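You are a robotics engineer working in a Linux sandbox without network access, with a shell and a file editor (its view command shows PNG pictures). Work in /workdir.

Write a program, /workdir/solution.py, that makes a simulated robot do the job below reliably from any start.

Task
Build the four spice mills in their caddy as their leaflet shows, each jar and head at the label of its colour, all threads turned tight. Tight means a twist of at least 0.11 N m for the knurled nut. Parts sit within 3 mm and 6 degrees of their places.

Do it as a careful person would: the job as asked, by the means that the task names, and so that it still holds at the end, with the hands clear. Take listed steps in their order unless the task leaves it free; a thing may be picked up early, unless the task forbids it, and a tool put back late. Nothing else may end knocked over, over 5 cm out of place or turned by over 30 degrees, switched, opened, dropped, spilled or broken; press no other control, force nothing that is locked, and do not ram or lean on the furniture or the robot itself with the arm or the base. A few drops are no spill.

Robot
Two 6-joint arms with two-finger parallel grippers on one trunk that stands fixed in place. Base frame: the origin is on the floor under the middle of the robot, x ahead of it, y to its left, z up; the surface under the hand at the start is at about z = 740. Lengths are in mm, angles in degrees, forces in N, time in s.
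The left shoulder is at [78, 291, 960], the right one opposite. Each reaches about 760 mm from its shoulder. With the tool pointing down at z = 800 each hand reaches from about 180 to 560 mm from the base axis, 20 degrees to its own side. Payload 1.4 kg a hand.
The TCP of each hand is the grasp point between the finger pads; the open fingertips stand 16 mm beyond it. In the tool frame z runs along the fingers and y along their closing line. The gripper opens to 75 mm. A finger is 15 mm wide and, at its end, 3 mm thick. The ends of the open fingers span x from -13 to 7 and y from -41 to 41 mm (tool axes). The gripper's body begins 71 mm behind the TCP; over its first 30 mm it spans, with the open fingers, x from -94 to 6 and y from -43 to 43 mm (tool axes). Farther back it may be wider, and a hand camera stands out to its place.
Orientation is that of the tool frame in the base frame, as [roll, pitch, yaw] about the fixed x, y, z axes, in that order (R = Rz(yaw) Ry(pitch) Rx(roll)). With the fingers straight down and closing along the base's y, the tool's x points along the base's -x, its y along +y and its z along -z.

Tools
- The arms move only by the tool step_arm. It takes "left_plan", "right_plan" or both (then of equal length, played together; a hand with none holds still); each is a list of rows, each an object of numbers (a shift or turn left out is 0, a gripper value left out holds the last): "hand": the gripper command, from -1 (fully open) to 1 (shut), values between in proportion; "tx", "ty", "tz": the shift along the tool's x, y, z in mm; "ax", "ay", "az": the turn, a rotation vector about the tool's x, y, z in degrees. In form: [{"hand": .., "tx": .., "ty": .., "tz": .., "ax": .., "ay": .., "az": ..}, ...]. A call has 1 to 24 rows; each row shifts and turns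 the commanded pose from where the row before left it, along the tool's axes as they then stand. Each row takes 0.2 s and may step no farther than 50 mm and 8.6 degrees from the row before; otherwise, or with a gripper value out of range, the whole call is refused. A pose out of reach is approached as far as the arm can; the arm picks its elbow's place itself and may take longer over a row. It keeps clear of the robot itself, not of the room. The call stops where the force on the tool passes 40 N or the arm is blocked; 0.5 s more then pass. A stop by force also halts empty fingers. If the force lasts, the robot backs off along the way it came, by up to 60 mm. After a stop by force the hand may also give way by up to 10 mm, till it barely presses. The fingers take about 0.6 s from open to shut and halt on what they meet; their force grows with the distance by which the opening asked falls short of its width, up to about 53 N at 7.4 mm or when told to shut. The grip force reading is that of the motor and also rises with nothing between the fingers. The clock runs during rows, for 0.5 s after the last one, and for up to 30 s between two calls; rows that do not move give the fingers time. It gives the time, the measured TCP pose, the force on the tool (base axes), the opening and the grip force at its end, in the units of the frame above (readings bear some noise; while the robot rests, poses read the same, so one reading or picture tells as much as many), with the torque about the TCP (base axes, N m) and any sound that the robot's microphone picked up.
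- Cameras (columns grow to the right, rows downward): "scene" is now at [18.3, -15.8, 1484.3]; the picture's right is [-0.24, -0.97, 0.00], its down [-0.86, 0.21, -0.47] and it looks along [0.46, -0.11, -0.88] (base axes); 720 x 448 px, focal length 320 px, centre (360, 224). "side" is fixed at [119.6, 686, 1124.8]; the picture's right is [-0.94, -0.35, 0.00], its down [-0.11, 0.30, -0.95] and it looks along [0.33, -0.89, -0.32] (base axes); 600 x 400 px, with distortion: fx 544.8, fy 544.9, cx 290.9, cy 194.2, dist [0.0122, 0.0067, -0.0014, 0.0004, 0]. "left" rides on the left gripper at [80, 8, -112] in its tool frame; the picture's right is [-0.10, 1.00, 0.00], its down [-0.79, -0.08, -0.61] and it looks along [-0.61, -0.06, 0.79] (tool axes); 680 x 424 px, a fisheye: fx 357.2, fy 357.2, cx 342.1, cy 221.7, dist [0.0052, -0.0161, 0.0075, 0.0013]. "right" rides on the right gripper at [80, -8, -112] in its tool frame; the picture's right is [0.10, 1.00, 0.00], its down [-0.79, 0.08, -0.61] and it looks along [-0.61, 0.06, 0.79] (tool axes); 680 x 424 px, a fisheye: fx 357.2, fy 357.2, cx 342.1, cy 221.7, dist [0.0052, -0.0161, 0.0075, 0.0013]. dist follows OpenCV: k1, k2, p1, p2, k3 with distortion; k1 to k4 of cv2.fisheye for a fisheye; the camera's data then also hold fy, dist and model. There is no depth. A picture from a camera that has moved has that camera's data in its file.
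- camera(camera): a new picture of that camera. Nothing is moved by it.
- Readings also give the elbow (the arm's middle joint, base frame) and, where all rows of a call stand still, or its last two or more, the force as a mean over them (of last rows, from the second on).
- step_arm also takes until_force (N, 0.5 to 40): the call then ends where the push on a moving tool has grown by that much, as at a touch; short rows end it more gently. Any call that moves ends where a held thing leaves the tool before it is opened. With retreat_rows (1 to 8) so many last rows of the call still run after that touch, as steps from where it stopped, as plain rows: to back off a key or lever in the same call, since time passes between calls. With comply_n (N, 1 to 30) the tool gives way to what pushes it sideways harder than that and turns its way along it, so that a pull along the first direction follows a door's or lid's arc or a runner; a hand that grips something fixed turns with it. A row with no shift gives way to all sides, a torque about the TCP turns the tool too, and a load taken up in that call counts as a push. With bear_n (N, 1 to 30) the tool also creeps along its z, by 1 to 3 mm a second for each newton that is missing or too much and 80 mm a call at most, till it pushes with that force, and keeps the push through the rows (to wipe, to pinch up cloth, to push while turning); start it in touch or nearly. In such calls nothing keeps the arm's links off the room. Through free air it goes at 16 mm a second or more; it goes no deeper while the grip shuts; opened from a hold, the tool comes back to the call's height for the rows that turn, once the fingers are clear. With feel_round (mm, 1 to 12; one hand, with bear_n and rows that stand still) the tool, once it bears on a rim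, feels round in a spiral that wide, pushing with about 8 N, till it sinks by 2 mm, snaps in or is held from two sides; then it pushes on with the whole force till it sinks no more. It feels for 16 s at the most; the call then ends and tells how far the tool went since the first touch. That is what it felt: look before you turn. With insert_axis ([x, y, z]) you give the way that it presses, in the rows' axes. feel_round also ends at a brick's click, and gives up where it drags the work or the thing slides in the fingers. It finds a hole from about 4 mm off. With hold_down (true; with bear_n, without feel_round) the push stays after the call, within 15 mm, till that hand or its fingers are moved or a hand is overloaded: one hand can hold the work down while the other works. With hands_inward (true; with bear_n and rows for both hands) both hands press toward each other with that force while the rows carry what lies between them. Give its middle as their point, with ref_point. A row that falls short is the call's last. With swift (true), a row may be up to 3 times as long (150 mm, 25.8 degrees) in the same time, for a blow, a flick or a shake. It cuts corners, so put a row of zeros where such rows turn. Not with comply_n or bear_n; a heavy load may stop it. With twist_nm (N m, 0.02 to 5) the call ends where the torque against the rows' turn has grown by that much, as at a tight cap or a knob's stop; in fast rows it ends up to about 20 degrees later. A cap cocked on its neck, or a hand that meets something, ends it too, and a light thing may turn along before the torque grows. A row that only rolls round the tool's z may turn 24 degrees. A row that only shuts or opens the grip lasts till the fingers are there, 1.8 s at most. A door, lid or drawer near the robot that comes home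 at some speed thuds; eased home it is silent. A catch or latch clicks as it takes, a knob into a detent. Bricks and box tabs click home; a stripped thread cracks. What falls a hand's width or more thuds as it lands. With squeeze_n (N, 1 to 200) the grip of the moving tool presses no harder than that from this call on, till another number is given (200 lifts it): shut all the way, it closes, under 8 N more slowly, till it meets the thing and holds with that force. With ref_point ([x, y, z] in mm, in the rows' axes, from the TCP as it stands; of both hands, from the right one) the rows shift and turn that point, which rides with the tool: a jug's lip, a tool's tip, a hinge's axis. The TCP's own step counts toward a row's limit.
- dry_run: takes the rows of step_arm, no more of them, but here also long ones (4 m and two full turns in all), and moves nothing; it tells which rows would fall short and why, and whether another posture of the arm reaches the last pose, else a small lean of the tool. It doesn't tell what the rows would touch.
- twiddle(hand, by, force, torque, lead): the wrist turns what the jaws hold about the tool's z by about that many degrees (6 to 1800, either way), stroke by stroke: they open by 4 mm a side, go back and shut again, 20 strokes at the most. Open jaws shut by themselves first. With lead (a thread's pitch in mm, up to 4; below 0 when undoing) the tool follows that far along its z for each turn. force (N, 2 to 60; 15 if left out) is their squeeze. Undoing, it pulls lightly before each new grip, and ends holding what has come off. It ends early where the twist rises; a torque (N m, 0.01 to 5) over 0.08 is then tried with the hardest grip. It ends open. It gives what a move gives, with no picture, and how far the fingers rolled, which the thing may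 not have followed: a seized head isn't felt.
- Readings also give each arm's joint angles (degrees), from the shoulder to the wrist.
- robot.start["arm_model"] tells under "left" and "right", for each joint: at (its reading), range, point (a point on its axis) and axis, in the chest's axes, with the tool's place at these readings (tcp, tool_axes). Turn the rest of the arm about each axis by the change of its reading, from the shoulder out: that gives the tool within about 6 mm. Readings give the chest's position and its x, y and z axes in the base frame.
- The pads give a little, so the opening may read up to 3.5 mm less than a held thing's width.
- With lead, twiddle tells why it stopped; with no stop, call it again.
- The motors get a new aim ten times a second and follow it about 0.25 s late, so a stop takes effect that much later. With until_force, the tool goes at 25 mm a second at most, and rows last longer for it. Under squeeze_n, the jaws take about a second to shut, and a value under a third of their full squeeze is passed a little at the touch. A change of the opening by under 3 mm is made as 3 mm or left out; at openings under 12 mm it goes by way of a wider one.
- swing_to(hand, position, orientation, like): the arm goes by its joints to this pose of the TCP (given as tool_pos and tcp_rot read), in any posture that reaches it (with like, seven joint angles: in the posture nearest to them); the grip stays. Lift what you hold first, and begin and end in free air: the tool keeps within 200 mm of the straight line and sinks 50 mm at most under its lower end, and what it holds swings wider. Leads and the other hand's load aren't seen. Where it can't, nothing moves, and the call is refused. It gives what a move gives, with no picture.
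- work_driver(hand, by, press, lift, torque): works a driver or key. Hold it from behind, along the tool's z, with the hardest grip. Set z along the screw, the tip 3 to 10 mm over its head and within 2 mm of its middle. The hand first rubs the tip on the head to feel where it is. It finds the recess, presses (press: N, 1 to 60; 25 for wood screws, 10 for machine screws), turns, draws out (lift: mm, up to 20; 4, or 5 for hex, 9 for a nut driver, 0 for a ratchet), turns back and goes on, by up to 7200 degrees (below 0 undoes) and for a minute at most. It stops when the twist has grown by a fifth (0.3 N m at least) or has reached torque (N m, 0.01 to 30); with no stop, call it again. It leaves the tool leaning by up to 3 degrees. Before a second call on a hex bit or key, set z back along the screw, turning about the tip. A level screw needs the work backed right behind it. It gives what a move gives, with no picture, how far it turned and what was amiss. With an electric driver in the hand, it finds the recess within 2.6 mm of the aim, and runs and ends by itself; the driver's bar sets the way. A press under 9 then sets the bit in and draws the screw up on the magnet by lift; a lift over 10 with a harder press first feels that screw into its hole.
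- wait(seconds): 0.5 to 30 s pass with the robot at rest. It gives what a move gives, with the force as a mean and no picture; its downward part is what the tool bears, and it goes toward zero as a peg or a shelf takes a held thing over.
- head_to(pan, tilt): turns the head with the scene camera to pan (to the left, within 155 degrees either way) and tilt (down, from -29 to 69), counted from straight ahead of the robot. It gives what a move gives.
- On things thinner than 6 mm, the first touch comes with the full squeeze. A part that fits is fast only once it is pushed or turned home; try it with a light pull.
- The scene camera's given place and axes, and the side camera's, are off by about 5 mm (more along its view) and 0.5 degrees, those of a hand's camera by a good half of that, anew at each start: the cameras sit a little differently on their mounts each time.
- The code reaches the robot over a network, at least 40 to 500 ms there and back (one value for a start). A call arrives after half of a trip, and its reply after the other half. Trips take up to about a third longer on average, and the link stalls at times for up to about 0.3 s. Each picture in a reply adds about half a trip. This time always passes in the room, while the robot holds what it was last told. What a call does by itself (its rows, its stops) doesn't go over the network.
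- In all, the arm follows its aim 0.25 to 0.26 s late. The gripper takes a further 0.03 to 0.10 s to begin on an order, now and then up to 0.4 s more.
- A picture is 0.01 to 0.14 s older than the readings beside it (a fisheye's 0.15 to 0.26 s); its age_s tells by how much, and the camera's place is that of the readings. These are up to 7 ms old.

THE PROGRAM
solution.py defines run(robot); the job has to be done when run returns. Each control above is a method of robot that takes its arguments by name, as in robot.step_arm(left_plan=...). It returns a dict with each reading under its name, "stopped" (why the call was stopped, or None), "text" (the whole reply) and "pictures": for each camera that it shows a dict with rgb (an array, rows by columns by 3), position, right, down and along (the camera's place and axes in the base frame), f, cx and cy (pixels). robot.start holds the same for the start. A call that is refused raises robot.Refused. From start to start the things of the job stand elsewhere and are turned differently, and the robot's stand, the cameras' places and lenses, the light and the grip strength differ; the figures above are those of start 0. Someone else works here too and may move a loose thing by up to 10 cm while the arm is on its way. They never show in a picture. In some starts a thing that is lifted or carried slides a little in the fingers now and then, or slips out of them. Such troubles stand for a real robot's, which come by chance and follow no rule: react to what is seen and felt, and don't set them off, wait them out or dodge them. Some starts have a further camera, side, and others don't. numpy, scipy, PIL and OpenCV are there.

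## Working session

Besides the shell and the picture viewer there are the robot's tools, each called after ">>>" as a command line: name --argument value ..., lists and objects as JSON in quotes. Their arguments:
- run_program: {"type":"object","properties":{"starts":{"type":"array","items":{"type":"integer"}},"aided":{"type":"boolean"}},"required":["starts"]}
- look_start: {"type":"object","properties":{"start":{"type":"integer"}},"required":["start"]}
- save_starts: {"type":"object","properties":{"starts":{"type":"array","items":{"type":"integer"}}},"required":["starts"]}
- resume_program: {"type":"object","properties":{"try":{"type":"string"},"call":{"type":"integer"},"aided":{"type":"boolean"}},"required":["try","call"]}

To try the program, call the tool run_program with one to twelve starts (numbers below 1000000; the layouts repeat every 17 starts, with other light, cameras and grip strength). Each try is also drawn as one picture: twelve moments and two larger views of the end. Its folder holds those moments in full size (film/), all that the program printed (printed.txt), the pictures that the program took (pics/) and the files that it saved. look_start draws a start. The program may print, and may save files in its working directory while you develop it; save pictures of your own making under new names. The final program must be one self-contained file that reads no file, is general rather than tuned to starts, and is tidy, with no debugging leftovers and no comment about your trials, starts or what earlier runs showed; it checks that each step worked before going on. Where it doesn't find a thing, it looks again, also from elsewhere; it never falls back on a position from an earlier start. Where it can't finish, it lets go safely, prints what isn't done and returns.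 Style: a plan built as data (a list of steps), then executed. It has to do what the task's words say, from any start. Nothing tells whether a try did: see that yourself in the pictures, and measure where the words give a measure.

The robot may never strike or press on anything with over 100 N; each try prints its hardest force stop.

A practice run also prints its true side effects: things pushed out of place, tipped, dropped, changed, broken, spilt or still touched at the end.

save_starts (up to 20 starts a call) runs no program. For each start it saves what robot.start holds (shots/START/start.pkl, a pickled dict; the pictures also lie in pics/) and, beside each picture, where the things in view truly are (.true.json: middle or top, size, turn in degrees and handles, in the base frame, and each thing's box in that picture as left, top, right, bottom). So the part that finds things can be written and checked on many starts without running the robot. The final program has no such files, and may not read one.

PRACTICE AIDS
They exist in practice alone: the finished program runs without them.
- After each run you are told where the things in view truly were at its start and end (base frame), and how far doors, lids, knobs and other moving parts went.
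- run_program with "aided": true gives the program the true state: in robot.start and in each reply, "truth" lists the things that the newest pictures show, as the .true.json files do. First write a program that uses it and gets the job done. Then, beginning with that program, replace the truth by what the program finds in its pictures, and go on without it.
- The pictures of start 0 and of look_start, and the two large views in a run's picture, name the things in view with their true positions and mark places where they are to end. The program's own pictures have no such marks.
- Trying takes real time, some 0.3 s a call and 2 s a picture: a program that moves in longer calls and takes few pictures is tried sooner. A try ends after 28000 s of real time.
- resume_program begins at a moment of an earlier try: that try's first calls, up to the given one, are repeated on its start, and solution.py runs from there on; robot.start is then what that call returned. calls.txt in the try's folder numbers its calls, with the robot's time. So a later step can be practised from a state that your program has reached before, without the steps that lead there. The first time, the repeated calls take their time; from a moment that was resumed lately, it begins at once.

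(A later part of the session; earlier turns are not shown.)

```bash
cd /workdir && cat src/30_calib.py src/40_shapes.py src/45_find.py
```

```text
# ---------------------------------------------------------------- calibration

def matched_rays(views):
    """Rays (camera axes) of features that two views share, with the numbers of the two views."""
    finder = cv2.SIFT_create(1200, contrastThreshold=0.02, enable_precise_upscale=True)
    features = []
    for view in views:
        points, codes = finder.detectAndCompute(cv2.cvtColor(view.rgb, cv2.COLOR_RGB2GRAY), view.clear())
        features.append((view.bearings([p.pt for p in points]), np.sqrt(codes / codes.sum(1, keepdims=True))))
    pairs, rays = [], []
    for i, (rays_i, codes_i) in enumerate(features):
        for j, (rays_j, codes_j) in enumerate(features[:i]):
            likeness = codes_i @ codes_j.T
            every, best = np.arange(len(codes_i)), likeness.argmax(1)
            top, mutual = likeness[every, best], likeness.argmax(0)[best] == every
            likeness[every, best] = 0
            ratio = (1 - top) / (1.001 - likeness.max(1))
            kept = [k for k in np.argsort(ratio)[:150] if ratio[k] < 0.55 and mutual[k]]
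            if len(kept) >= 12:
                pairs += [(i, j)] * len(kept)
                rays += [(rays_i[k], rays_j[best[k]]) for k in kept]
    return np.array(pairs), np.array(rays)


def calibrate(arms, views):
    """Fit each arm's joint offsets, camera mount and base so that the rays of shared features meet; gives where."""
    pairs, rays = matched_rays(views)
    if len(pairs) < 500:
        raise Trouble("the hand cameras see too little to calibrate the arms")
    doubts = [2 * DEG] * 6 + [3.0] * 3 + [0.3 * DEG] * 3 + [8.0] * 3 + [0.4 * DEG] * 2
    size = len(doubts)
    first = {side: size * k for k, side in enumerate(arms)}
    shared = size * len(arms)
    spread = np.r_[np.tile(doubts, len(arms)), np.tile([0.3] * 3 + [0.06 * DEG] * 3, len(views))]
    mounts = {side: arm.mount for side, arm in arms.items()}

    def camera(view, values):
        arm, (place, axes) = arms[view.side], mounts[view.side]
        arm.offsets = values[:6].copy()
        arm.mount = place + values[6:9], turn(values[9:12]) @ axes
        arm.chain.tilt = turn(np.r_[values[15:17], 0])
        arm.chain.shift = arm.chain.points[1] - arm.chain.tilt @ arm.chain.points[1] + values[12:15]
        view.tcp, view.tool = arm.chain.pose(view.joints + arm.offsets)
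        return view.tcp + view.tool @ arm.mount[0], view.tool @ arm.mount[1]

    def miss(base, a, b):
        across_a, across_b = np.cross(base, a), np.cross(base, b)
        return 357 * (across_a * b).sum(1) / np.sqrt((across_a ** 2 + across_b ** 2).sum(1) + 1e-9)

    x = np.zeros(len(spread))
    nudges = np.diag([0.01] * 3 + [1e-5] * 3)
    for scale in (30, 20, 12, 8, 5, 3, 2, 1.5, 1, 0.8, 0.6, 0.6, 0.6, 0.6, 0.6, 0.6):
        link = np.zeros((len(views), 6, len(x)))
        for k, view in enumerate(views):
            at, own = first[view.side], slice(shared + 6 * k, shared + 6 * k + 6)
            nudged = [camera(view, x[at:at + size] + step) for step in np.eye(size) * 1e-5]
            place, axes = camera(view, x[at:at + size])
            for n, (place2, axes2) in enumerate(nudged):
                link[k, :, at + n] = np.r_[place2 - place, turn_of(axes2 @ axes.T)] / 1e-5
            link[k, :, own] = np.eye(6) * (scale < 3)
            view.place, view.axes = place + x[own][:3], turn(x[own][3:]) @ axes
        places, axes = np.array([v.place for v in views]), np.array([v.axes for v in views])
        a, b = np.einsum("nkij,nkj->kni", axes[pairs], rays)
        base = places[pairs[:, 1]] - places[pairs[:, 0]]
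        error = miss(base, a, b)
        slopes = [(miss(base - n[:3], a + np.cross(n[3:], a), b) - error) / n.sum() for n in nudges]
        slopes += [(miss(base + n[:3], a, b + np.cross(n[3:], b)) - error) / n.sum() for n in nudges]
        normal = np.cross(a, b)
        reach = (np.cross(base, b) * normal).sum(1) / (normal ** 2).sum(1)
        height = places[pairs[:, 0], 2] + reach * a[:, 2]
        weight = ((reach > 80) & (reach < 1200) & (height > 600)) / (1 + (error / scale) ** 2) / scale
        slopes = np.array(slopes).T * weight[:, None]
        columns = (6 * pairs[:, :, None] + np.arange(6)).ravel()
        design = sparse.csr_matrix((slopes.ravel(), columns, 12 * np.arange(len(pairs) + 1)), (len(pairs), 6 * len(views)))
        link = link.reshape(-1, len(x))
        curvature = link.T @ ((design.T @ design) @ link) + np.diag(spread ** -2.0)
        x -= np.linalg.solve(curvature, link.T @ (design.T @ (error * weight)) + x / spread ** 2)
    agreeing = np.mean(np.abs(error) < 1)
    DEV.update(x=x, agreeing=agreeing, pairs=pairs, error=error, points=places[pairs[:, 0]] + reach[:, None] * a, cov=np.linalg.inv(curvature))  #DEV
    sides = np.array([view.side for view in views])[pairs]
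    across = np.mean(np.abs(error[sides[:, 0] != sides[:, 1]]) < 1)
    note('calibration', round(agreeing, 2), round(across, 2), np.degrees(x[:6]), np.degrees(x[17:23]), x[34:].reshape(-1, 6)[:, :3].std(0))  #DEV
    if min(agreeing, across) < 0.25:
        raise Trouble("the arms could not be calibrated")
    return (places[pairs[:, 0]] + reach[:, None] * a)[np.abs(error) < 0.5]


# ---------------------------------------------------------------- outlines

def circle(radius, height, count=48):
    angle = (np.arange(count) + 0.5) * 2 * np.pi / count
    outward = np.stack([np.cos(angle), np.sin(angle), 0 * angle], -1)
    return radius * outward + height * UP, outward


def rim(radius, height, facing=0, count=48, slope=0.0):
    """A level circle: all of it, or the part of a wall's foot that faces the eye; the wall is outer (1) or inner (-1)."""
    points, outward = circle(radius, height, count)

    def edge(eye):
        seen = (unit(eye - points) * (facing * outward + slope * UP)).sum(1) > (0.12 if facing else -1)
        return points[seen], np.cross(UP, outward)[seen]
    return edge


def flanks(foot, top, count=8):
    """The two side contours of a cone from foot to top, each given as radius and height."""
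    share = (np.arange(count)[:, None] + 0.5) / count
    radius, height = ((1 - share) * foot + share * top).T
    slope = (top[0] - foot[0]) / (top[1] - foot[1])

    def edge(eye):
        cosine = (foot[0] + slope * (eye[2] - foot[1])) / (np.hypot(eye[0], eye[1]) + 1e-9)
        if abs(cosine) > 0.9:
            return np.zeros((2, 0, 3))
        angle = np.arctan2(eye[1], eye[0]) + np.repeat([1, -1], count) * np.arccos(cosine)
        outward = np.stack([np.cos(angle), np.sin(angle), 0 * angle], -1)
        return np.tile(radius, 2)[:, None] * outward + np.tile(height, 2)[:, None] * UP, unit(slope * outward + UP)
    return edge


def line(start, end, normal=UP, count=8):
    """A straight edge of a face; it shows where the face does."""
    start, end = np.array(start, float), np.array(end, float)
    points = start + (np.arange(count)[:, None] + 0.5) / count * (end - start)

    def edge(eye):
        seen = unit(eye - points) @ normal > 0.15
        return points[seen], np.tile(unit(end - start), (seen.sum(), 1))
    return edge


def shifted(edge, shift):
    def moved(eye):
        points, tangents = edge(eye - shift)
        return points + shift, tangents
    return moved


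def outline(edges, eye):
    points, tangents = zip(*(edge(eye) for edge in edges))
    return np.concatenate(points), np.concatenate(tangents)


def edge_field(rgb, blur=0.8, reach=2.5, floor=0.035):
    """Strength and doubled direction of the edges at each pixel, freed of their contrast."""
    image = cv2.GaussianBlur(np.sqrt(rgb.astype(np.float32) + 4), (0, 0), blur)
    across, down = (cv2.Scharr(image, -1, *order, scale=1 / 32) for order in ((1, 0), (0, 1)))
    level = cv2.GaussianBlur((across ** 2 + down ** 2).sum(2), (0, 0), reach) + 3 * floor ** 2
    return np.dstack([(across ** 2 - down ** 2).sum(2), 2 * (across * down).sum(2)]) / level[..., None]


def sample(image, pixels):
    pixels = pixels.astype(np.float32)
    return cv2.remap(image, pixels[..., 0], pixels[..., 1], cv2.INTER_LINEAR)


class Match:
    """How well a thing's outline lies on the edges of some views, for poses near a given one."""

    def __init__(self, edges, views, place, axes=np.eye(3), hidden=None):
        self.terms, self.count = [], 0
        for view in views:
            points, tangents = outline(edges, (view.place - place) @ axes)
            if not len(points):
                continue
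            world = place + points @ axes.T
            pixels = view.project(world)
            along = view.project(world + 0.1 * tangents @ axes.T) - pixels
            seen = view.shows(pixels) & (np.linalg.norm(along, axis=1) > 0.01)
            if hidden is not None:
                seen &= ~hidden(view, world)
            if seen.sum() > min(0.25 * len(points), 30):
                x, y = unit(along[seen]).T
                self.terms.append((view, points[seen], np.stack([y * y - x * x, -2 * x * y], -1)))
                self.count += seen.sum()

    def each(self, places, axes):
        """Support of each point in each view, for a list of poses."""
        for view, points, direction in self.terms:
            world = places[:, None] + points @ np.swapaxes(axes, -1, -2)
            yield np.maximum((sample(view.edges(), view.project(world)) * direction).sum(-1), -0.3)

    def __call__(self, places, axes):
        return sum((support.sum(1) for support in self.each(places, axes)), np.zeros(len(places))) / max(self.count, 1)


# ---------------------------------------------------------------- the things of the job

TABLE = 740.0
AREA = (200, 800, -620, 380)
FLOOR, RIM = 12.0, 29.0
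POCKETS = 78.0 * np.array([1.5, 0.5, -0.5, -1.5])
LABELS = -40.0
QUARTERS = about_z(np.arange(4) * np.pi / 2)
COLOURS = {"blue": (40, 80, 160), "red": (165, 45, 45), "black": (50, 50, 50), "green": (50, 125, 65)}


def rectangle(x, y, half_x, half_y, height):
    corners = [(x + a * half_x, y + b * half_y, height) for a, b in ((1, 1), (-1, 1), (-1, -1), (1, -1))]
    return [line(corners[k - 1], corners[k], count=5) for k in range(4)]


def pocket_wall(y, axes):
    """The top edges of a pocket's wall, each where it stands out against what lies behind."""
    return [line(axes @ (x, -24, RIM) + (0, y, 0), axes @ (x, 24, RIM) + (0, y, 0), axes @ unit(np.array([side, 0, 0.3])), 6)
            for x, side in ((24.7, 1), (29.5, -1))]


def jar_face(axes):
    edges = [((x, -18, z), (x, 18, z)) for x, z in ((22.5, 1.5), (21.3, 6.8), (22.6, 34.6), (22.6, 52.1))]
    edges += [((22.6, y, 35), (22.6, y, 52)) for y in (-18, 18)] + [((21, y, 8), (21, y, 64)) for y in (-21, 21)]
    return [line(axes @ start, axes @ end, axes[:, 0], 6) for start, end in edges]


COLLAR = [rim(18.8, 91.3), rim(16.3, 91.3), rim(18.8, 79, 1), flanks((18.8, 79), (18.8, 91), 4), flanks((2.7, 96), (2.7, 118))]
GLASS = [edge for axes in QUARTERS for edge in jar_face(axes)]
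OUTLINES = {
    "jar": COLLAR + GLASS,
    "ring": [rim(15.3, 17), rim(11.6, 17), rim(15.3, 0.7, 1), flanks((15.3, 1), (15.3, 17), 5)],
    "cone": [rim(7.45, 26, count=24), rim(3.3, 26, count=16), rim(10.1, 0, 1, 32),
             flanks((10.1, 0), (8.4, 15), 5), flanks((7.45, 16), (7.45, 26), 4)],
    "head": [rim(21.8, 30, 1, 40), rim(22.6, 28.9, 1, 40), rim(22.55, 29.5, -1, 64), rim(3, 30, count=16),
             rim(22.55, 0, 1, 64), flanks((22.6, 0), (22.6, 28))],
    "nut": [rim(7.9, 13.6, count=32), rim(11, 10.25, 1, 32, 1.0), rim(10.7, 0, 1, 32),
            flanks((10.7, 0), (11, 10.25), 3), flanks((11, 10.25), (7.9, 13.6), 2)],
    "caddy": [edge for y in POCKETS for axes in QUARTERS for edge in pocket_wall(y, axes)]
    + [edge for y in POCKETS for edge in rectangle(LABELS, y, 7.8, 30.8, FLOOR)],
}
HOLES = [shifted(rim(1.6, 30, count=8), 16.9 * outward) for outward in about_z(np.arange(12) * 30 * DEG)[:, 0]]
# Solids: middle and half of the length, half width, rounding, bottom, top.
SOLIDS = {
    "jar": [(0, 21, 21, 1.5, 0, 77), (0, 0, 0, 18.8, 77, 91.3), (0, 0, 0, 2.7, 91, 119.5)],
    "ring": [(0, 0, 0, 15.2, 0, 17)],
    "cone": [(0, 0, 0, 9.8, 0, 5), (0, 0, 0, 8.3, 5, 15), (0, 0, 0, 7.3, 15, 26)],
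    "head": [(0, 0, 0, 22.6, 0, 30)],
    "nut": [(0, 0, 0, 11, 0, 10.5), (0, 0, 0, 8.5, 10, 14)],
    "caddy": [(0, 29.5, 146.5, 0, 0, RIM), (-8, 43, 156, 0, 0, FLOOR)],
    "leaflet": [(77, 80, 215, 0, -100, 310)],
    "bench": [(0, 150, 500, 0, -300, 0)],
    "wall": [(150, 150, 700, 0, -100, 900)],
}
TOPS = {"jar": (91.3, [18.8, 16.3]), "head": (30, [22.5]), "ring": (17, [15.2, 11.2]), "cone": (26, [7.3, 3.2]), "nut": (12.5, [7.6, 11])}


class Thing:
    """A thing of a kind, with the place of its foot's middle, its axes and the things that it stands on."""

    colour, supports, seen = None, (), 0

    def __init__(self, kind, place, axes=np.eye(3), score=0.0):
        self.kind, self.place, self.axes, self.score = kind, np.array(place, float), axes, score

    def __str__(self):
        return f"{self.colour} {self.kind}" if self.colour else self.kind

    @property
    def lying(self):
        return self.axes[2, 2] < 0.7

    @property
    def yaw(self):
        x, y, _ = self.axes[:, 2 if self.lying else 0]
        return np.arctan2(y, x)

    def distance(self, points):
        local = (points - self.place).reshape(-1, 3).astype(np.float32)
        x, y, z = self.axes.T.astype(np.float32) @ local.T
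        nearest = np.inf
        for middle, half_x, half_y, rounding, bottom, top in SOLIDS[self.kind]:
            a, b = np.abs(x - middle) - half_x, np.abs(y) - half_y
            aside = np.sqrt(np.maximum(a, 0) ** 2 + np.maximum(b, 0) ** 2) + np.minimum(np.maximum(a, b), 0) - rounding
            nearest = np.minimum(nearest, np.maximum(aside, np.maximum(bottom - z, z - top)))
        return nearest.reshape(np.shape(points)[:-1])

    def hull(self):
        """Points on its surface."""
        outward = circle(1, 0, 12)[1]
        return np.concatenate([outward * (rounding + 1.3 * half) + height * UP
                               for _, half, _, rounding, bottom, top in SOLIDS[self.kind] for height in (bottom, top)])

    def balls(self):
        return np.pad(self.place + self.hull() @ self.axes.T, ((0, 0), (0, 1)))


def stood(kind, place, heading=0.0):
    """A thing that stands on the table under a place."""
    return Thing(kind, np.r_[place[:2], TABLE], about_z(heading))


def laid(kind, middle, heading, slope=0.0):
    """A thing that lies on the table at a place, with its top toward a heading and propped up by a slope."""
    _, half, _, rounding, _, length = SOLIDS[kind][0]
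    slope -= 6 * DEG * (kind == "cone")
    axes = about_z(heading) @ turn([0, np.pi / 2 - slope, 0])
    foot = middle - axes[:, 2] * TOPS[kind][0] / 2
    foot[2] = TABLE + (half + rounding) * np.cos(slope) + length * max(-np.sin(slope), 0)
    return Thing(kind, foot, axes)


def covered_by(things):
    """A test of which points these things hide from a view."""
    def hidden(view, points):
        probes = points + np.geomspace(1.5, 220, 26)[:, None, None] * unit(view.place - points)
        probes = np.where(np.linalg.norm(probes - points, axis=-1, keepdims=True) < np.linalg.norm(view.place - points, axis=-1, keepdims=True), probes, view.place)
        return np.any([(thing.distance(probes) < -1.0).any(0) for thing in things] + [np.zeros(len(points), bool)], 0)
    return hidden


def nearby(views, place, reach=430):
    return [view for view in views if np.linalg.norm(view.place - place) < reach]


def refine(thing, views, sideways=3.0, upward=0.0, edges=None, hidden=None):
    """Move and turn a standing thing to where its outline fits several views best."""
    edges = edges or OUTLINES[thing.kind]
    turning = {"jar": 3.0, "caddy": 1.0}.get(thing.kind, 0.0) * DEG * (edges is not COLLAR)
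    for reach, rise, step in ((sideways, upward, 1.0), (0.75, min(upward, 0.75), 0.25)):
        match = Match(edges, views, thing.place, thing.axes, hidden)
        places = thing.place + lattice(span(reach, step), span(reach, step), span(rise, step))
        thing.place = places[match(places, thing.axes).argmax()]
        axes = about_z(span(1, 0.1) * turning) @ thing.axes
        scores = match(np.tile(thing.place, (len(axes), 1)), axes)
        thing.axes, thing.score = axes[scores.argmax()], scores.max()
    thing.seen = len(match.terms)
    return thing


def climb(merit, mean, spread, floor):
    """The change of a pose, near a first guess, that has the greatest merit; by ever closer random trials."""
    chance, spread = np.random.default_rng(0), np.diag(spread ** 2)
    for _ in range(14):
        changes = mean + chance.standard_normal((240, 6)) @ np.linalg.cholesky(spread + np.diag(floor ** 2)).T
        best = changes[np.argsort(-merit(changes))[:30]]
        mean, spread = best.mean(0), 0.3 * spread + 0.7 * (best - mean).T @ (best - mean) / len(best)
    return mean


def fit(thing, view, doubts, reach=4.0, hidden=None, frame=np.eye(3)):
    """The thing at that pose, near its present one, which fits a close view best.

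    `doubts` tell how well its place (mm) and its turn (degrees) along the axes of `frame` are known.
    """
    edges = OUTLINES[thing.kind]
    doubts = np.array(doubts) * [1, 1, 1, DEG, DEG, DEG] + 1e-9
    middle, own = SOLIDS[thing.kind][0][5] / 2 * UP, thing.axes
    sight = (view.place - thing.place - own @ middle) @ frame
    sight, pixel = unit(sight), np.linalg.norm(sight) / view.focal[0]
    firmness = sight / doubts[:3] ** 2

    def poses(changes):
        axes = turn(changes[:, 3:] @ frame.T) @ own
        return thing.place + changes[:, :3] @ frame.T + (own - axes) @ middle, axes

    def merit(match, changes):
        return 8 * match(*poses(changes)) - 2 * np.log1p((changes / doubts) ** 2 / 4).sum(1)

    def match_at(change):
        place, axes = poses(change[None])
        return Match(edges, [view], place[0], axes[0], hidden)

    def shifts(aside, along=0.0):
        steps = lattice(span(aside, 1.2 * pixel), span(aside, 1.2 * pixel), span(along, 5 * pixel))
        across = steps[:, :2] @ np.linalg.svd(sight[None])[2][1:]
        return np.pad(across + np.outer(steps[:, 2] - across @ firmness / (sight @ firmness), sight), ((0, 0), (0, 3)))

    changes = shifts(reach, min(2.5 / np.sqrt(sight @ firmness), 8))
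    mean = changes[merit(match_at(np.zeros(6)), changes).argmax()]
    if thing.kind == "head" and not thing.lying:
        edges, changes, trials = edges + HOLES, mean + shifts(1.2), []
        for own in thing.axes @ about_z(np.arange(0, 30, 1.5) * DEG):
            merits = merit(match_at(mean), changes)
            trials.append((merits.max(), own, changes[merits.argmax()]))
        _, own, mean = max(trials, key=lambda trial: trial[0])
    match = match_at(mean)
    mean = climb(lambda changes: merit(match, changes), mean, np.minimum(doubts, [0.8] * 3 + [4 * DEG] * 3), 0.01 * doubts)
    place, axes = poses(mean[None])
    found = Thing(thing.kind, place[0], axes[0], match(place, axes)[0])
    found.seen = len(match.terms)
    return found


def fit_slid(held, view):
    """A held thing that may have slid or swung between the fingers, at the pose that fits the hand's view best."""
    trials = []
    for swing in span(32, 4) * DEG:
        rot = turn(swing * view.tool[:, 1])
        place, axes = view.tcp + rot @ (held.place - view.tcp), rot @ held.axes
        places = place + lattice(span(10, 0.7), [0], span(14, 0.7)) @ view.tool.T
        scores = Match(OUTLINES[held.kind], [view], place, axes)(places, axes)
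        trials.append(Thing(held.kind, places[scores.argmax()], axes, scores.max()))
    return fit(max(trials, key=lambda trial: trial.score), view, (1.5, 0.4, 1.5, 0.4, 3, 0), 1.0, frame=view.tool)


def jar_axes(jar, views):
    turns = about_z(np.arange(-45, 45, 2.0) * DEG)
    return turns[np.argmax([Match(GLASS, views, jar.place, axes)(jar.place[None], axes)[0] for axes in turns])]


def level_cells(area, cell, height):
    return np.dstack(np.meshgrid(np.arange(*area[:2], cell), np.arange(*area[2:], cell), [height], indexing="ij"))


def level_field(views, height, area, cell):
    """The edges of all views, laid on one level and averaged."""
    cells, total, count = level_cells(area, cell, height), 0, 0
    for view in views:
        pixels = view.project(cells)
        near = np.linalg.norm(cells - view.place, axis=-1) < 450
        seen = cv2.erode((view.shows(pixels) & near).astype(np.uint8), np.ones((5, 5)))
        total, count = total + edge_field(sample(view.rgb, pixels), 0.8, 3.0, 0.05) * seen[..., None], count + seen
    return cells, total / (count[..., None] + 2.0).astype(np.float32)


def correlate(field, points, tangents, cell):
    """Support, at each cell, of level edges about that cell."""
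    half = int(np.abs(points[:, :2]).max() / cell) + 4
    kernel = np.zeros((2 * half + 1, 2 * half + 1, 2), np.float32)
    y, x = tangents[:, :2].T
    np.add.at(kernel, tuple((points[:, :2] / cell + half).round().astype(int).T), np.stack([y * y - x * x, -2 * x * y], -1))
    kernel = cv2.GaussianBlur(kernel, (0, 0), 0.7) / len(points)
    return sum(cv2.filter2D(field[..., k], -1, kernel[..., k], borderType=cv2.BORDER_CONSTANT) for k in (0, 1))


def candidates(kind, views, area, known, screens=(), count=10, upward=0.0, cell=1.25):
    """The likeliest standing things of a kind, the best first; known things and other screens may hide them."""
    height, radii = TOPS[kind]
    cells, field = level_field(views, TABLE + height, area, cell)
    support = correlate(field, *outline([rim(radius, 0, count=120) for radius in radii], UP), cell)
    peaks = np.argwhere(support == ndimage.maximum_filter(support, 15))
    found = []
    for row, column in peaks[np.argsort(-support[tuple(peaks.T)])]:
        thing = Thing(kind, cells[row, column] - height * UP)
        if len(found) == count or any(other.distance(thing.place + 5 * UP) < 0.6 * max(radii) for other in [*known, *found]):
            continue
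        near = nearby(views, thing.place)
        hidden = covered_by([other for other in [*known, *screens] if 0 < other.distance(thing.place + 5 * UP) < 220])
        if kind == "jar":
            thing.axes = jar_axes(refine(thing, near, 3, upward, COLLAR), near)
        found.append(refine(thing, near, 3, upward, hidden=hidden))
    return sorted(found, key=lambda thing: -thing.score)


def find_lying(kind, views, place, known):
    """The thing of a kind, lying on its side near a place, that fits some views best."""
    def best_near(thing, views, spread):
        match = Match(edges, views, thing.place, thing.axes, covered_by([*known, thing]))
        middle = TOPS[kind][0] / 2 * UP

        def poses(changes):
            axes = thing.axes @ turn(changes[:, 3:] * [1, 1, kind == "jar"])
            return thing.place + changes[:, :3] + (thing.axes - axes) @ middle, axes
        place, axes = poses(climb(lambda changes: match(*poses(changes)), np.zeros(6), spread, 0.02 * spread)[None])
        found = Thing(kind, place[0], axes[0], match(place, axes)[0])
        found.seen = len(match.terms)
        return found

    edges, known = OUTLINES[kind] + GLASS * (kind == "jar"), [thing for thing in known if thing.distance(place) < 200]
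    soft, trials = [view.softened() for view in views], []
    shifts = lattice(span(0.4 * TOPS[kind][0] + 6, 2.5), span(0.4 * TOPS[kind][0] + 6, 2.5), [0])
    for heading, slope in lattice(np.arange(0, 360, 10), [-10, 0, 10, 20] if kind == "jar" else [0]) * DEG:
        thing = laid(kind, place, heading, slope)
        scores = Match(edges, soft, thing.place, thing.axes, covered_by([*known, thing]))(thing.place + shifts, thing.axes)
        trials.append(Thing(kind, thing.place + shifts[scores.argmax()], thing.axes, scores.max()))
    spread = np.array([2, 2, 2, 4 * DEG, 4 * DEG, 6 * DEG])
    trials = sorted(trials, key=lambda thing: -thing.score)[:8]
    DEV['trials'] = trials  #DEV
    trials = [best_near(best_near(thing, soft, spread), views, 0.4 * spread) for thing in trials]
    DEV['fine'] = trials  #DEV
    return max(trials, key=lambda thing: thing.score)


def find_caddy(views, upward=8.0, cell=1.5):
    found = []
    for height in span(upward, 4):
        cells, field = level_field(views, TABLE + height + RIM, AREA, cell)
        points, tangents = outline(OUTLINES["caddy"], 1000 * UP)
        rims = points[:, 2] > 20
        for axes in about_z(span(45, 1.5) * DEG):
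            support = correlate(field, points[rims] @ axes.T, tangents[rims] @ axes.T, cell)
            found.append(Thing("caddy", cells.reshape(-1, 3)[support.argmax()] - RIM * UP, axes, support.max()))
    caddy = max(found, key=lambda thing: thing.score)
    return refine(caddy, nearby(views, caddy.place), 7, 4 if upward else 0)


def colour_at(points, views, hidden):
    """The usual colour at some points, over the views that show them."""
    colours = [np.zeros((0, 3))]
    for view in views:
        pixels = view.project(points)
        colours.append(sample(view.rgb, pixels[None])[0][view.shows(pixels) & ~hidden(view, points)])
    return np.median(np.concatenate(colours), 0)


def name_colours(seen):
    """Share out the four colours' names among four colours seen."""
    def hue(rgb):
        logs = np.log(np.array(rgb, float) + 8)
        return logs - logs.mean(-1, keepdims=True)
    unlike = np.linalg.norm(hue(seen)[:, None] - 0.7 * hue(list(COLOURS.values())), axis=-1)
    return [list(COLOURS)[k] for k in linear_sum_assignment(unlike ** 2)[1]]
```

```bash
cd /workdir && cat src/50_room.py src/55_plan.py src/60_job.py
```

```text
# ---------------------------------------------------------------- keeping clear

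def hand_balls(width):
    """Centres (tool frame) and radii of balls that stand for the hand, its wrist and its camera."""
    slices = [(16.5, -11, 3), (4, -17, 7), (-12, -28, 11), (-30, -42, 18), (-50, -64, 26), (-62, -90, 27)]
    balls = [(x, side * (width / 2 + y), z, 0) for z, back, thickness in slices
             for x in np.linspace(back, 6, 3) for y in (0, thickness) for side in (1, -1)]
    balls += [(x, y, -68, 2) for x in np.linspace(-92, 4, 5) for y in np.linspace(-40, 40, 5)]
    balls += [(-44, 0, -110, 42), (-44, 0, -166, 48), (15, 0, -122, 12), (45, 0, -122, 12), (84, 0, -118, 24)]
    return np.array(balls, float)


class Room:
    """What stands on and round the table, and the grips that have failed there in the present step."""

    CELL = 5.0
    # Seen from the caddy: the work area, and the place and heading of what bounds it behind, left and right.
    BAY = (-240, 205, -430, 470)
    WALLS = [(213, -70, 0), (760, 500, 90), (680, -640, -90)]

    def __init__(self):
        self.things = [Thing("bench", (15, 0, 872))]
        self.area, self.free, self.failed = AREA, None, []

    def furnish(self, caddy, points):
        """Take in the caddy, its leaflet and the bay round them."""
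        walls = [Thing("wall", caddy.place + caddy.axes @ [x, y, 0], caddy.axes @ about_z(yaw * DEG)) for x, y, yaw in self.WALLS]
        self.things += [caddy, *find_leaflet(points, caddy), *walls]
        self.area = np.repeat(caddy.place[:2], 2) + self.BAY

    def without(self, *things):
        return [thing for thing in self.things if thing not in things]

    def parts(self, kind):
        return [thing for thing in self.things if thing.kind == kind]

    def bare(self, views, things):
        """Which cells of the table look bare or lie by a known thing, and how many of the views show each."""
        cells = level_cells(self.area, self.CELL, TABLE)
        solid = [thing for thing in things if thing.kind in ("caddy", *TOPS)]
        apart = np.min([thing.distance(cells + 5 * UP) for thing in solid], 0)
        votes, count, hidden = 0, np.zeros(apart.shape), covered_by(solid)
        for view in views:
            pixels = view.project(cells)
            seen = view.shows(pixels)
            seen[seen] = ~hidden(view, cells[seen])
            logs = np.log(sample(cv2.blur(view.rgb, (3, 3)), pixels) + 8.0)
            tint, bare = logs[..., 2] - logs[..., 0], seen & (apart > 8) & (apart < 20)
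            if bare.sum() > 30:
                usual = np.median(tint[bare])
                votes, count = votes + (seen & (np.abs(tint - usual) < max(0.5 * abs(usual), 0.08))), count + seen
        known = np.min([thing.distance(cells + 5 * UP) for thing in things], 0) < 12
        return (votes > 0.35 * count) | known, count

    def map_table(self, views):
        """Note how far each spot of the table lies from anything that is not bare table or a known thing."""
        self.free = ndimage.distance_transform_edt(self.bare(views, self.things)[0]) * self.CELL

    def strays(self, views, known):
        """The places where something unknown now covers table that was bare."""
        bare, count = self.bare(views, known)
        labels, total = ndimage.label(~bare & (count > 1) & (self.free > self.CELL), np.ones((3, 3)))
        patches = [level_cells(self.area, self.CELL, TABLE)[labels == k + 1] for k in range(total)]
        return [patch.mean(0) for patch in patches if len(patch) > 3]

    def shun(self, place):
        """Count a spot of the table as taken."""
        self.free = np.minimum(self.free, np.linalg.norm(level_cells(self.area, self.CELL, place[2]) - place, axis=-1))

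    def bare_round(self, points):
        cells = (points[..., :2] - self.area[::2]) / self.CELL
        return ndimage.map_coordinates(self.free, np.moveaxis(cells, -1, 0), order=1, mode="nearest")

    def gap(self, tcp, rot, balls, things=None):
        """The least room (mm) that balls in the tool's frame have, at each of several poses; exact up to 30 mm."""
        points = tcp[..., None, :] + balls[:, :3] @ np.swapaxes(rot, -1, -2)
        x, y, z = np.moveaxis(points, -1, 0).astype(np.float32, order="C")
        room, reach = z - TABLE + 4, (balls[:, 3] + 30).astype(np.float32)
        extent = (np.linalg.norm(balls[:, :3], axis=1) + reach).max()
        for thing in self.things if things is None else things:
            if thing.kind in TOPS and not thing.lying:
                (a, b, c), size = thing.place.tolist(), reach + 30
                near = (np.abs(x - a) < size) & (np.abs(y - b) < size) & (z < c + SOLIDS[thing.kind][-1][5] + reach)
            else:
                near = thing.distance(tcp) < extent
            if near.any():
                room[near] = np.minimum(room[near], thing.distance(points[near]))
        return (room - balls[:, 3]).min(-1)

    def hand_gap(self, arm, tcp, rot, balls, things=None):
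        """The least room that an arm's knuckle and the balls of its hand have, and its camera from its own shoulder."""
        knuckle = self.gap(arm.chain.knuckle(tcp, rot), rot, np.array([[0, 0, 0, 36.0]]), things)
        shoulder = np.linalg.norm(tcp + rot @ arm.mount[0] - arm.chain.shoulder(), axis=-1) - 85
        return np.min([knuckle, shoulder, self.gap(tcp, rot, balls, things)], 0)

    def crowding(self, tcp, rot, balls):
        """How far (mm) low parts of the hand come into the unknown things on the table."""
        points = tcp[..., None, :] + balls[:, :3] @ np.swapaxes(rot, -1, -2)
        depth = np.minimum(TABLE + 30 - points[..., 2], 8 - self.bare_round(points)) + balls[:, 3]
        return np.clip(depth.max(-1), 0, 10)


def find_leaflet(points, caddy):
    """The leaning plane of features behind the caddy."""
    local = (points - caddy.place) @ caddy.axes
    local = local[(np.abs(local - [170, 0, 180]) < [140, 280, 130]).all(1)]
    terms, weights = np.c_[np.ones(len(local)), local[:, 1:]], np.ones(len(local))
    if len(local) < 100:
        return []
    for scale in (30, 10, 5, 3, 2, 2):
        plane = np.linalg.lstsq(terms * weights[:, None], local[:, 0] * weights, rcond=None)[0]
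        weights = 1 / (1 + ((local[:, 0] - terms @ plane) / scale) ** 2)
    middles = span(100, 1)
    middle = middles[(np.clip(206 - np.abs(local[:, 1] - middles[:, None]), 0, 8) @ weights).argmax()]
    normal = unit(np.r_[1, -plane[1:]])
    level = unit(np.cross(UP, normal))
    foot = caddy.place + caddy.axes @ [plane[0] + plane[1] * middle, middle, 0]
    return [Thing("leaflet", foot, caddy.axes @ np.array([normal, level, np.cross(normal, level)]).T)]


# ---------------------------------------------------------------- choosing grips

PAD = np.array([-1.0, 0.0, 11.0])
# The height of the fingertips over a thing's foot, its width there, the opening, the squeeze and its mass (kg).
Hold = namedtuple("Hold", "height width opening squeeze mass")
GRIPS = {"jar": Hold(49, 44.7, 68, 30, 0.2), "ring": Hold(8, 29.4, 46, 15, 0.01), "cone": Hold(17.5, 14.3, 32, 25, 0.01),
         "head": Hold(10, 44.7, 62, 18, 0.03), "nut": Hold(2.5, 21.2, 38, 30, 0.01)}
HOPELESS = 100.0
# Leans (degrees) of the tool from the axis of a standing thing, and of a lying one.
LEANS = np.arange(-15, 56, 5)
TIPPED = np.r_[np.arange(-110, -29, 10), np.arange(30, 111, 10)]
HEADINGS = span(135, 7.5) * DEG
RISES = np.array([0, 15, 30, 45, 65, 85, 105, 125, 150.0])


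def grip_pose(thing, rot):
    """Where the TCP stands when the tool, with these axes, holds a thing with its fingertips off the table."""
    hold, axis = GRIPS[thing.kind], thing.axes[:, 2]
    tips = rot @ (np.array([[4.5, 0, 16], [-10, 0, 16]]) - PAD).T
    along, lift = hold.height - (axis @ tips).min(-1), np.maximum(2.5 - hold.width / 2 - (UP @ tips).min(-1), 0)
    return thing.place + along[..., None] * axis + lift[..., None] * (UP - axis) - rot @ PAD


def lane(tcp, rot, rise):
    """The way out of a working pose: straight up at first, then also back along the tool."""
    rise = np.asarray(rise)[..., None]
    return tcp + np.minimum(rise, 45) * UP + np.maximum(rise - 45, 0) * unit(UP - rot[..., 2])


def posture_cost(arm, q):
    low, high = arm.chain.limits.T + arm.offsets
    tight = np.minimum(np.minimum(q - low, high - q).min(-1), (q[..., 2] - arm.offsets[2] - STRAIGHT - 12 * DEG) / 2) / DEG
    return np.maximum(12 - tight, 0) / 8 + ((q[..., 4] / DEG - 90) / 45) ** 2 + (q[..., 5] / DEG / 90) ** 2


class Grip:
    """A way for an arm to hold a thing: the lean from its axis, the tool's axes, the lane's length, the room to turn."""

    def __init__(self, arm, lean, rot, opening, rise, arc, cost):
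        self.arm, self.lean, self.rot, self.opening = arm, lean, rot, opening
        self.rise, self.arc, self.cost = rise, arc, cost

    def pose(self, thing, rise=0.0):
        return lane(grip_pose(thing, self.rot), self.rot, rise), self.rot


def free_arcs(room, arm, nut, rot, others):
    """For each lean and heading, how far the tool can turn clockwise about a nut."""
    free = True
    for rise in (-4, 14):
        tcp = grip_pose(nut, rot) + rise * UP
        free &= arm.serves(tcp, rot) & (room.hand_gap(arm, tcp, rot, hand_balls(GRIPS["nut"].opening), others) > 6)
    free = free.reshape(-1, len(HEADINGS))
    arcs = np.zeros(free.shape)
    for k in range(1, len(HEADINGS)):
        arcs[:, k] = (arcs[:, k - 1] + HEADINGS[k] - HEADINGS[k - 1]) * (free[:, k] & free[:, k - 1])
    return np.minimum(arcs, 180 * DEG).ravel()


def grips_at(room, arm, thing, beside, leans, opening):
    """The usable grips on a thing, among the things beside it; its supports may be touched."""
    if thing.lying:
        headings, slants = np.pi * (leans < 0), leans - 90 * np.sign(leans)
        rot = thing.axes @ attitude(headings, leans * DEG)
    else:
        leans, headings = lattice(leans, thing.yaw + span(180, 90) * DEG if thing.kind == "jar" else HEADINGS).T
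        rot, slants = attitude(headings, leans * DEG), leans
    others = [other for other in beside if other not in thing.supports]
    screwed = thing.kind == "nut" and bool(thing.supports)
    arcs = free_arcs(room, arm, thing, rot, others) if screwed else np.full(len(rot), np.pi)
    tcp = lane(grip_pose(thing, rot)[:, None], rot[:, None], RISES)
    reached = arm.serves(tcp, np.broadcast_to(rot[:, None], tcp.shape + (3,)))
    kept = reached[:, :4].all(1) & (arcs > 50 * DEG)
    if not kept.any():
        return []
    leans, arcs, rot, tcp, reached = leans[kept], arcs[kept], rot[kept][:, None], tcp[kept], reached[kept]
    sideways = np.abs(wrap(headings[kept] - thing.yaw)) > 45 * DEG
    balls = hand_balls(opening)
    carried = thing.place + tcp - tcp[:, :1], thing.axes, np.pad(thing.hull(), ((0, 0), (0, 1)))
    gap = room.hand_gap(arm, tcp, rot, balls, others)
    gap[:, 0] = np.minimum(gap[:, 0], room.gap(tcp[:, 0], rot[:, 0], hand_balls(0), others))
    gap[:, 1:] = np.minimum(gap, room.gap(*carried, others))[:, 1:]
    spare = np.minimum(room.hand_gap(arm, tcp, rot, balls, [*beside, thing]), room.gap(*carried, beside))
    least = np.minimum.accumulate(gap, 1)
    usable = np.cumprod(reached, 1) * (least > -4) * (spare > 8) * (RISES >= 45)
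    cramped = np.maximum(20 - spare, 0) / 4 + np.maximum(10 - least, 0) / 3 + np.maximum(3 - least, 0)
    end = np.where(usable, cramped, np.inf).argmin(1)
    cost = (posture_cost(arm, arm.chain.solve(tcp[:, 0], rot[:, 0])) + (1 + screwed) * ((slants[kept] - 10) / 25) ** 2
            + cramped[np.arange(len(end)), end] + room.crowding(tcp[:, 0], rot[:, 0], balls) / 3
            + (np.pi - arcs) / (35 * DEG) + (GRIPS[thing.kind].opening - opening) / 6)
    if thing.supports:
        cost += 5 * (sideways & (thing.kind == "jar")) + np.maximum(leans - 35, 0) / 2.5
    for failed in room.failed:
        cost += 2 * (failed.arm is arm) * (np.linalg.norm(turn_of(rot[:, 0] @ failed.rot.T), axis=1) < 25 * DEG)
    return [Grip(arm, leans[k], rot[k, 0], opening, RISES[end[k]], arcs[k], cost[k]) for k in np.flatnonzero(usable.any(1))]


def grips_on(room, arms, thing, beside, leans=LEANS):
    """The best grip on a thing for each arm and lean; where room is short, also with the fingers less wide."""
    best, leans = {}, TIPPED if thing.lying else leans
    for opening in (GRIPS[thing.kind].opening, GRIPS[thing.kind].width + 11):
        if least_cost(best) > 6:
            for grip in [grip for arm in arms.values() for grip in grips_at(room, arm, thing, beside, leans, opening)]:
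                key = grip.arm.side, grip.lean
                best[key] = min(grip, best.get(key, grip), key=lambda grip: grip.cost)
    return best


def least_cost(grips):
    return min((grip.cost for grip in grips.values()), default=HOPELESS)


def best_pair(takes, gives):
    """The cost and the two grips of the cheapest pair that has arm and lean in common."""
    pairs = [(takes[key].cost + gives[key].cost, takes[key], gives[key]) for key in takes if key in gives]
    return min(pairs, key=lambda pair: pair[0], default=(HOPELESS, None, None))


def free_spots(room, beside, radius, count=14):
    """Bare spots of the table, spread out, those near both arms first."""
    cells = level_cells(room.area, 10.0, TABLE).reshape(-1, 3)
    space = np.min([other.distance(cells + 5 * UP) for other in beside] + [room.bare_round(cells)], 0) - radius
    merit = np.hypot(cells[:, 0] - 330, cells[:, 1] + 50) - 4 * np.minimum(space, 40)
    spots = []
    for k in np.argsort(merit):
        if space[k] > 15 and len(spots) < count and all(np.linalg.norm(cells[k] - spot) > 55 for spot in spots):
            spots.append(cells[k])
    return spots


def stops_for(room, arms, thing, beside, leans=LEANS):
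    """The thing as it would stand on each bare spot, with the grips on it there."""
    for spot in free_spots(room, beside, np.linalg.norm(thing.hull()[:, :2], axis=1).max()):
        for yaw in span(30, 30) * DEG if thing.kind == "jar" else [0.0]:
            stop = stood(thing.kind, spot, yaw)
            yield stop, grips_on(room, arms, stop, beside, leans)


def plan_landing(room, arms, thing, takes):
    """How to stand a thing that is held in one of some grips: that grip, a grip to give it and its pose as it is let go.

    A squat thing may be let go aslant, for it falls upright. What cannot be stood is laid down for a better grip.
    """
    beside, slack, legs = room.without(thing), 30 * (thing.kind != "jar"), []
    for stop, there in stops_for(room, arms, thing, beside, np.arange(-60, 61, 10)):
        for put, slant in itertools.product(there.values(), span(slack, 10)):
            take = takes.get((put.arm.side, put.lean + slant))
            if take:
                foot = stop.place + SOLIDS[thing.kind][0][3] * abs(np.sin(slant * DEG)) * UP
                aslant = Thing(thing.kind, foot, turn(slant * DEG * put.rot[:, 1]) @ stop.axes)
                legs.append((take.cost + put.cost + abs(slant) / 30, take, put, aslant))
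    if min((leg[0] for leg in legs), default=HOPELESS) > 12:
        for spot in free_spots(room, beside, max(TOPS[thing.kind][0] / 2, 23)):
            for stop in [laid(thing.kind, spot, heading) for heading in np.arange(90, 271, 30) * DEG]:
                there = grips_on(room, arms, stop, beside)
                cost, take, put = best_pair(takes, there)
                retake = least_cost({key: grip for key, grip in there.items() if abs(grip.lean) <= 50 + 0.7 * slack})
                legs.append((cost + 9 + retake, take, put, stop))
    _, take, put, stop = min(legs, key=lambda leg: leg[0], default=[None] * 4)
    if take is None:
        raise Trouble(f"there is no way to stand the {thing} on the table")
    return take, put, stop


def plan_carry(room, arms, thing, goal):
    """The next leg on a thing's way to its goal: a grip to take it, a grip to give it and where it then stands.

    Where no one grip serves both ends well, the leg ends on a bare spot of the table.
    """
    beside = room.without(thing)
    takes, gives = grips_on(room, arms, thing, beside), grips_on(room, arms, goal, beside)
    legs = [(*best_pair(takes, gives), goal)]
    if legs[0][0] > least_cost(takes) + least_cost(gives) + 4:
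        for stop, there in stops_for(room, arms, thing, beside):
            (first, take, put), (second, retake, _) = best_pair(takes, there), best_pair(there, gives)
            if take and retake:
                legs.append((3 + first + second - 0.5 * (put.cost + retake.cost), take, put, stop))
    _, take, give, end = min(legs, key=lambda leg: leg[0])
    if take is None:
        raise Trouble(f"no arm can {'bring' if takes else 'take'} the {thing}")
    return take, give, end


# ---------------------------------------------------------------- moving about and looking

# Poses for the first look round: TCP, heading, lean and sway.
SURVEY = {
    "right": [(290, -460, 950, -10, -6, 0), (400, -470, 920, 25, 25, 6), (430, -350, 900, -30, 38, -5), (330, -330, 900, 45, 0, 5),
              (400, -260, 900, -55, 5, 0), (260, -200, 970, -15, -10, -8), (430, -180, 920, 5, 22, 8), (380, -120, 910, 70, 10, -6),
              (400, -60, 930, -40, 8, 0), (440, -20, 950, 15, 38, -6), (290, -30, 940, 45, -2, 8), (370, 70, 940, 10, 20, 0)],
    "left": [(280, 260, 970, -20, -8, 0), (420, 280, 940, -45, 15, 6), (450, 220, 950, 5, 38, -6), (370, 170, 930, 40, 5, 6),
             (260, 130, 960, -10, -6, -8), (430, 110, 930, -10, 20, 0), (380, 60, 930, -85, 8, -6), (450, 20, 940, -30, 40, 8),
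             (370, 10, 930, 15, 14, 0), (290, -30, 940, -55, 4, 6), (380, -110, 925, -20, 30, -6)]}
SURE = {"jar": 0.55, "head": 0.78, "ring": 0.78, "cone": 0.62, "nut": 0.66, "caddy": 0.8}
OVERHEAD = 134.0


class Hands:
    """Both arms in their room; one works while the other waits aside."""

    def __init__(self, robot):
        self.arms = {side: Arm(robot, side) for side in ("left", "right")}
        self.room = Room()
        self.busy = None
        self.load = None

    def bulk(self, width):
        return hand_balls(width) if self.load is None else np.r_[hand_balls(width), self.load.balls()]

    def travel(self, arm, tcp, rot, width=None):
        """Go to a pose in free air, drawing up over all that stands on the table."""
        if self.busy is not arm:
            self.park()
            arm.anchor()
        self.busy = arm
        ends, balls = (arm.links(), arm.joints_for(tcp, rot)), np.r_[self.bulk(arm.width), hand_balls(width or arm.width)]

        def drawn_up(q, share):
            high = q.copy()
            high[1:4] = 3 * DEG, 95 * DEG, min(q[1:4].sum() - 98 * DEG, arm.ranges()[1][3] - 6 * DEG)
            return q + share * (high - q)

        def poses(start, end):
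            path = np.linspace(start, end, int(np.abs(end - start).max() / DEG / 2) + 2)
            return map(np.array, zip(*map(arm.chain.pose, path)))

        def gaps(start, end):
            return self.room.hand_gap(arm, *poses(start, end), balls)

        shares = (0, 0.1, 0.2, 0.35, 0.5, 0.75, 1)
        leads = [{share: gaps(q, drawn_up(q, share)) for share in shares} for q in ends]
        ways = []
        for pair in sorted(itertools.product(shares, shares), key=sum):
            vias = [drawn_up(q, share) for q, share in zip(ends, pair)]
            if self.room.gap(*poses(*vias), balls, []).min() < OVERHEAD and sum(pair) < 2:
                continue
            gap = np.r_[leads[0][pair[0]], gaps(*vias), leads[1][pair[1]][::-1]]
            steps = np.arange(len(gap))
            wanted = np.minimum(24, np.minimum(gap[0] + 1.5 * steps, gap[-1] + 1.5 * steps[::-1]) - 4)
            ways.append(((gap - wanted).min(), vias))
            DEV.setdefault('gaps', {})[ways[-1][0]] = gap  #DEV
            if ways[-1][0] > 0:
                break
        spare, vias = max(ways, key=lambda way: way[0])
        g = DEV.pop('gaps')[spare]; spare < 0 and note('TIGHT WAY', round(spare, 1), 'least', round(g.min(), 1), 'at', g.argmin(), 'of', len(g))  #DEV
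        if spare < -14:
            raise Trouble(f"the {arm.side} arm has no free way")
        goals = [via for via, end in zip(vias, ends) if np.abs(via - end).max() > DEG]
        arm.sweep(*goals, ends[1], hand=None if width is None else 1 - width / 37.5)

    def park(self):
        if self.busy is not None:
            self.travel(self.busy, *self.busy.aside)
            self.busy = None

    def look_at(self, place, unlike=(), distance=230, arms=None):
        """A new view of a place, from a clear line of sight and another side than some earlier views."""
        heading, lean, away = lattice(span(120, 15) * DEG, np.arange(-10, 51, 10) * DEG, distance + np.array([0, 50, 100, 160])).T
        rot = attitude(heading, lean)
        sight = rot @ [-np.sin(17 * DEG), 0, np.cos(17 * DEG)]
        eye = place - away[:, None] * sight
        tcp = eye - rot @ [80, 0, -112]
        probes = place - np.arange(20, 200, 12.0)[:, None, None] * sight
        blocking = [thing for thing in self.room.things if thing.distance(place) > 12 or thing.kind not in TOPS]
        cost = away / 100 + ((np.arccos(-sight[:, 2]) / DEG - 35) / 25) ** 2
        cost += np.clip(12 - np.min([thing.distance(probes).min(0) for thing in blocking], 0), 0, 20) / 5
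        for view in unlike:
            cost += np.maximum(40 - np.arccos(np.clip(sight @ unit(place - view.place), -1, 1)) / DEG, 0) / 12
        choices = []
        for arm in arms or self.arms.values():
            q = arm.chain.solve(tcp, rot)
            free = arm.reaches(q) & (self.room.hand_gap(arm, tcp, rot, hand_balls(75)) > 28)
            total = np.where(free, cost + 0.5 * posture_cost(arm, q) + 1.0 * (arm is not self.busy), np.inf)
            choices.append((total.min(), arm, total.argmin()))
        total, arm, k = min(choices, key=lambda choice: choice[0])
        if total == np.inf:
            return []
        self.travel(arm, tcp[k], rot[k], 75)
        return [arm.look()]

    def move_frame(self, rot, shift, views):
        """Turn and shift the frame in which the arms, some views and the things are told."""
        for arm in self.arms.values():
            arm.chain.tilt, arm.chain.shift = rot @ arm.chain.tilt, rot @ arm.chain.shift + shift
        for view in views:
            view.tcp, view.tool = rot @ view.tcp + shift, rot @ view.tool
            view.place, view.axes = rot @ view.place + shift, rot @ view.axes
        for thing in self.room.things[1:]:
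            thing.place = rot @ thing.place + shift

    def look_round(self):
        views = []
        for arm in self.arms.values():
            arm.hold_still()
            arm.sweep(arm.chain.solve(*arm.aside))
        for side, poses in SURVEY.items():
            arm = self.arms[side]
            for *tcp, heading, lean, sway in poses:
                arm.sweep(arm.chain.solve(np.array(tcp, float), attitude(heading * DEG, lean * DEG) @ turn([sway * DEG, 0, 0])))
                views.append(arm.look())
            arm.sweep(arm.chain.solve(*arm.aside))
        return views

    def take_stock(self, views, upward=0.0):
        """List the parts that the views show for sure; gives the doubtful ones that might make up the full count."""
        jars = self.room.parts("jar")
        self.room.things = [thing for thing in self.room.things if thing.kind not in TOPS]
        doubtful = []
        for kind in TOPS:
            found = candidates(kind, views, self.room.area, self.room.things, jars if kind == "jar" else (), upward=upward)
            sure = [thing for thing in found if thing.score > SURE[kind] and thing.seen > 1][:4]
            note(kind, [(t.place.round().tolist(), round(t.score, 2), t.seen) for t in found[:6]])  #DEV
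            self.room.things += sure
            doubtful += [thing for thing in found if thing not in sure][:2 * (4 - len(sure))]
        return doubtful

    def guesses(self, thing, views):
        """Where a part may be, by some views and by closer ones that are added to them: standing, or else fallen over."""
        known = self.room.without(thing)
        for found in candidates(thing.kind, views, self.room.area, known, count=6)[:3]:
            views += self.look_at(found.place, nearby(views, found.place, 300))
            yield refine(found, nearby(views, found.place), hidden=covered_by(known))
        if self.room.free is not None:
            for place in sorted(self.room.strays(views, known), key=lambda place: np.linalg.norm(place - thing.place))[:3]:
                for _ in range(3):
                    views += self.look_at(place + 15 * UP, nearby(views, place, 280), 200)
                yield find_lying(thing.kind, nearby(views, place, 330), place, known)

    def search(self, thing):
        """Look for a loose part round its last place, then all over the table; gives the new views."""
        views, (front, back, right, left) = [], self.room.area
        near = lattice(thing.place[0] + np.array([-40, 40]), thing.place[1] + np.array([-50, 50]), [TABLE])
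        for places in (near, lattice(np.linspace(front + 70, back - 90, 3), np.linspace(right + 60, left - 60, 6), [TABLE])):
            for place in places:
                views += self.look_at(place, nearby(views, place, 300), 280)
            for found in self.guesses(thing, views):
                note('candidate', found, found.place, found.axes[:, 2], round(found.score, 2), found.seen)  #DEV
                snap(f'candidate {found.kind} {found.score:.2f}', views[-1], found)  #DEV
                if found.score > max(SURE[thing.kind], 0.75 * found.lying) and found.seen > 1:
                    thing.place, thing.axes = found.place, found.axes
                    self.room.things = [*self.room.without(thing), thing]
                    return views
        raise Trouble(f"the {thing} cannot be found")

    def survey(self):
        """Calibrate the arms, level their frame on the table and find everything."""
        self.park()
        self.room, views = Room(), self.look_round()
        points = calibrate(self.arms, views)
        self.caddy = find_caddy(views)
        if self.caddy.score < SURE["caddy"]:
            raise Trouble("the caddy was not found")
        self.room.furnish(self.caddy, points)
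        self.move_frame(np.eye(3), (TABLE - self.caddy.place[2]) * UP, views)
        self.take_stock(views, upward=4)
        marks = np.array([thing.place for thing in self.room.things if thing.kind in ("caddy", "ring", "cone", "head")])
        middle = marks.mean(0)
        slope = np.linalg.lstsq(np.r_[marks[:, :2] - middle[:2], 100 * np.eye(2)], np.r_[marks[:, 2] - middle[2], 0, 0], rcond=None)[0]
        rot = turn([-slope[1], slope[0], 0])
        self.move_frame(rot, np.r_[middle[:2], TABLE] - rot @ middle, views)
        note('level', slope / DEG, middle, [round(t.place[2] - TABLE, 1) for t in self.room.things[1:]])  #DEV
        corners = [(-120, 330), (0, 330), (120, 290), (65, 100), (65, -100), (120, -290), (0, -330), (-120, -330)]
        for x, y in corners * 2:
            place = self.caddy.place + self.caddy.axes @ [x, y, 10]
            good = [view for view in nearby(views, place, 330) if view.shows(view.project(place[None]))[0]
                    and not covered_by(self.room.things)(view, place[None])[0]]
            if len(good) < 3:
                views += self.look_at(place, good, 260)
        for _ in range(3):
            doubtful = self.take_stock(views)
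            if not doubtful:
                break
            for thing in doubtful:
                views += self.look_at(thing.place, nearby(views, thing.place, 300))
        for kind in TOPS:
            while len(self.room.parts(kind)) < len(COLOURS):
                views += self.search(Thing(kind, self.caddy.place))
        refine(self.caddy, nearby(views, self.caddy.place), 1, 1, hidden=covered_by(self.room.without(self.caddy)))
        self.room.map_table(views)
        self.name_things(views)

    def name_things(self, views):
        patch = lattice(span(1, 0.5), span(1, 0.5))
        spots = {"head": circle(10, 30, 12)[0],
                 "jar": np.concatenate([np.c_[np.full(25, 22.5), patch * [15, 7] + [0, 40.5]] @ axes for axes in QUARTERS])}
        for kind, points in spots.items():
            things = self.room.parts(kind)
            hidden = covered_by(self.room.things)
            seen = [colour_at(thing.place + points @ thing.axes.T, nearby(views, thing.place), hidden) for thing in things]
            for thing, colour in zip(things, name_colours(seen)):
                thing.colour = colour
            note(kind, seen, [t.colour for t in things])  #DEV
        labels = [self.caddy.place + np.c_[patch * [6, 28] + [LABELS, y], np.full(25, FLOOR)] @ self.caddy.axes.T for y in POCKETS]
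        seen = [colour_at(points, nearby(views, self.caddy.place), covered_by(self.room.things)) for points in labels]
        self.pockets = dict(zip(name_colours(seen), POCKETS))
        note('pockets', seen, self.pockets)  #DEV
```

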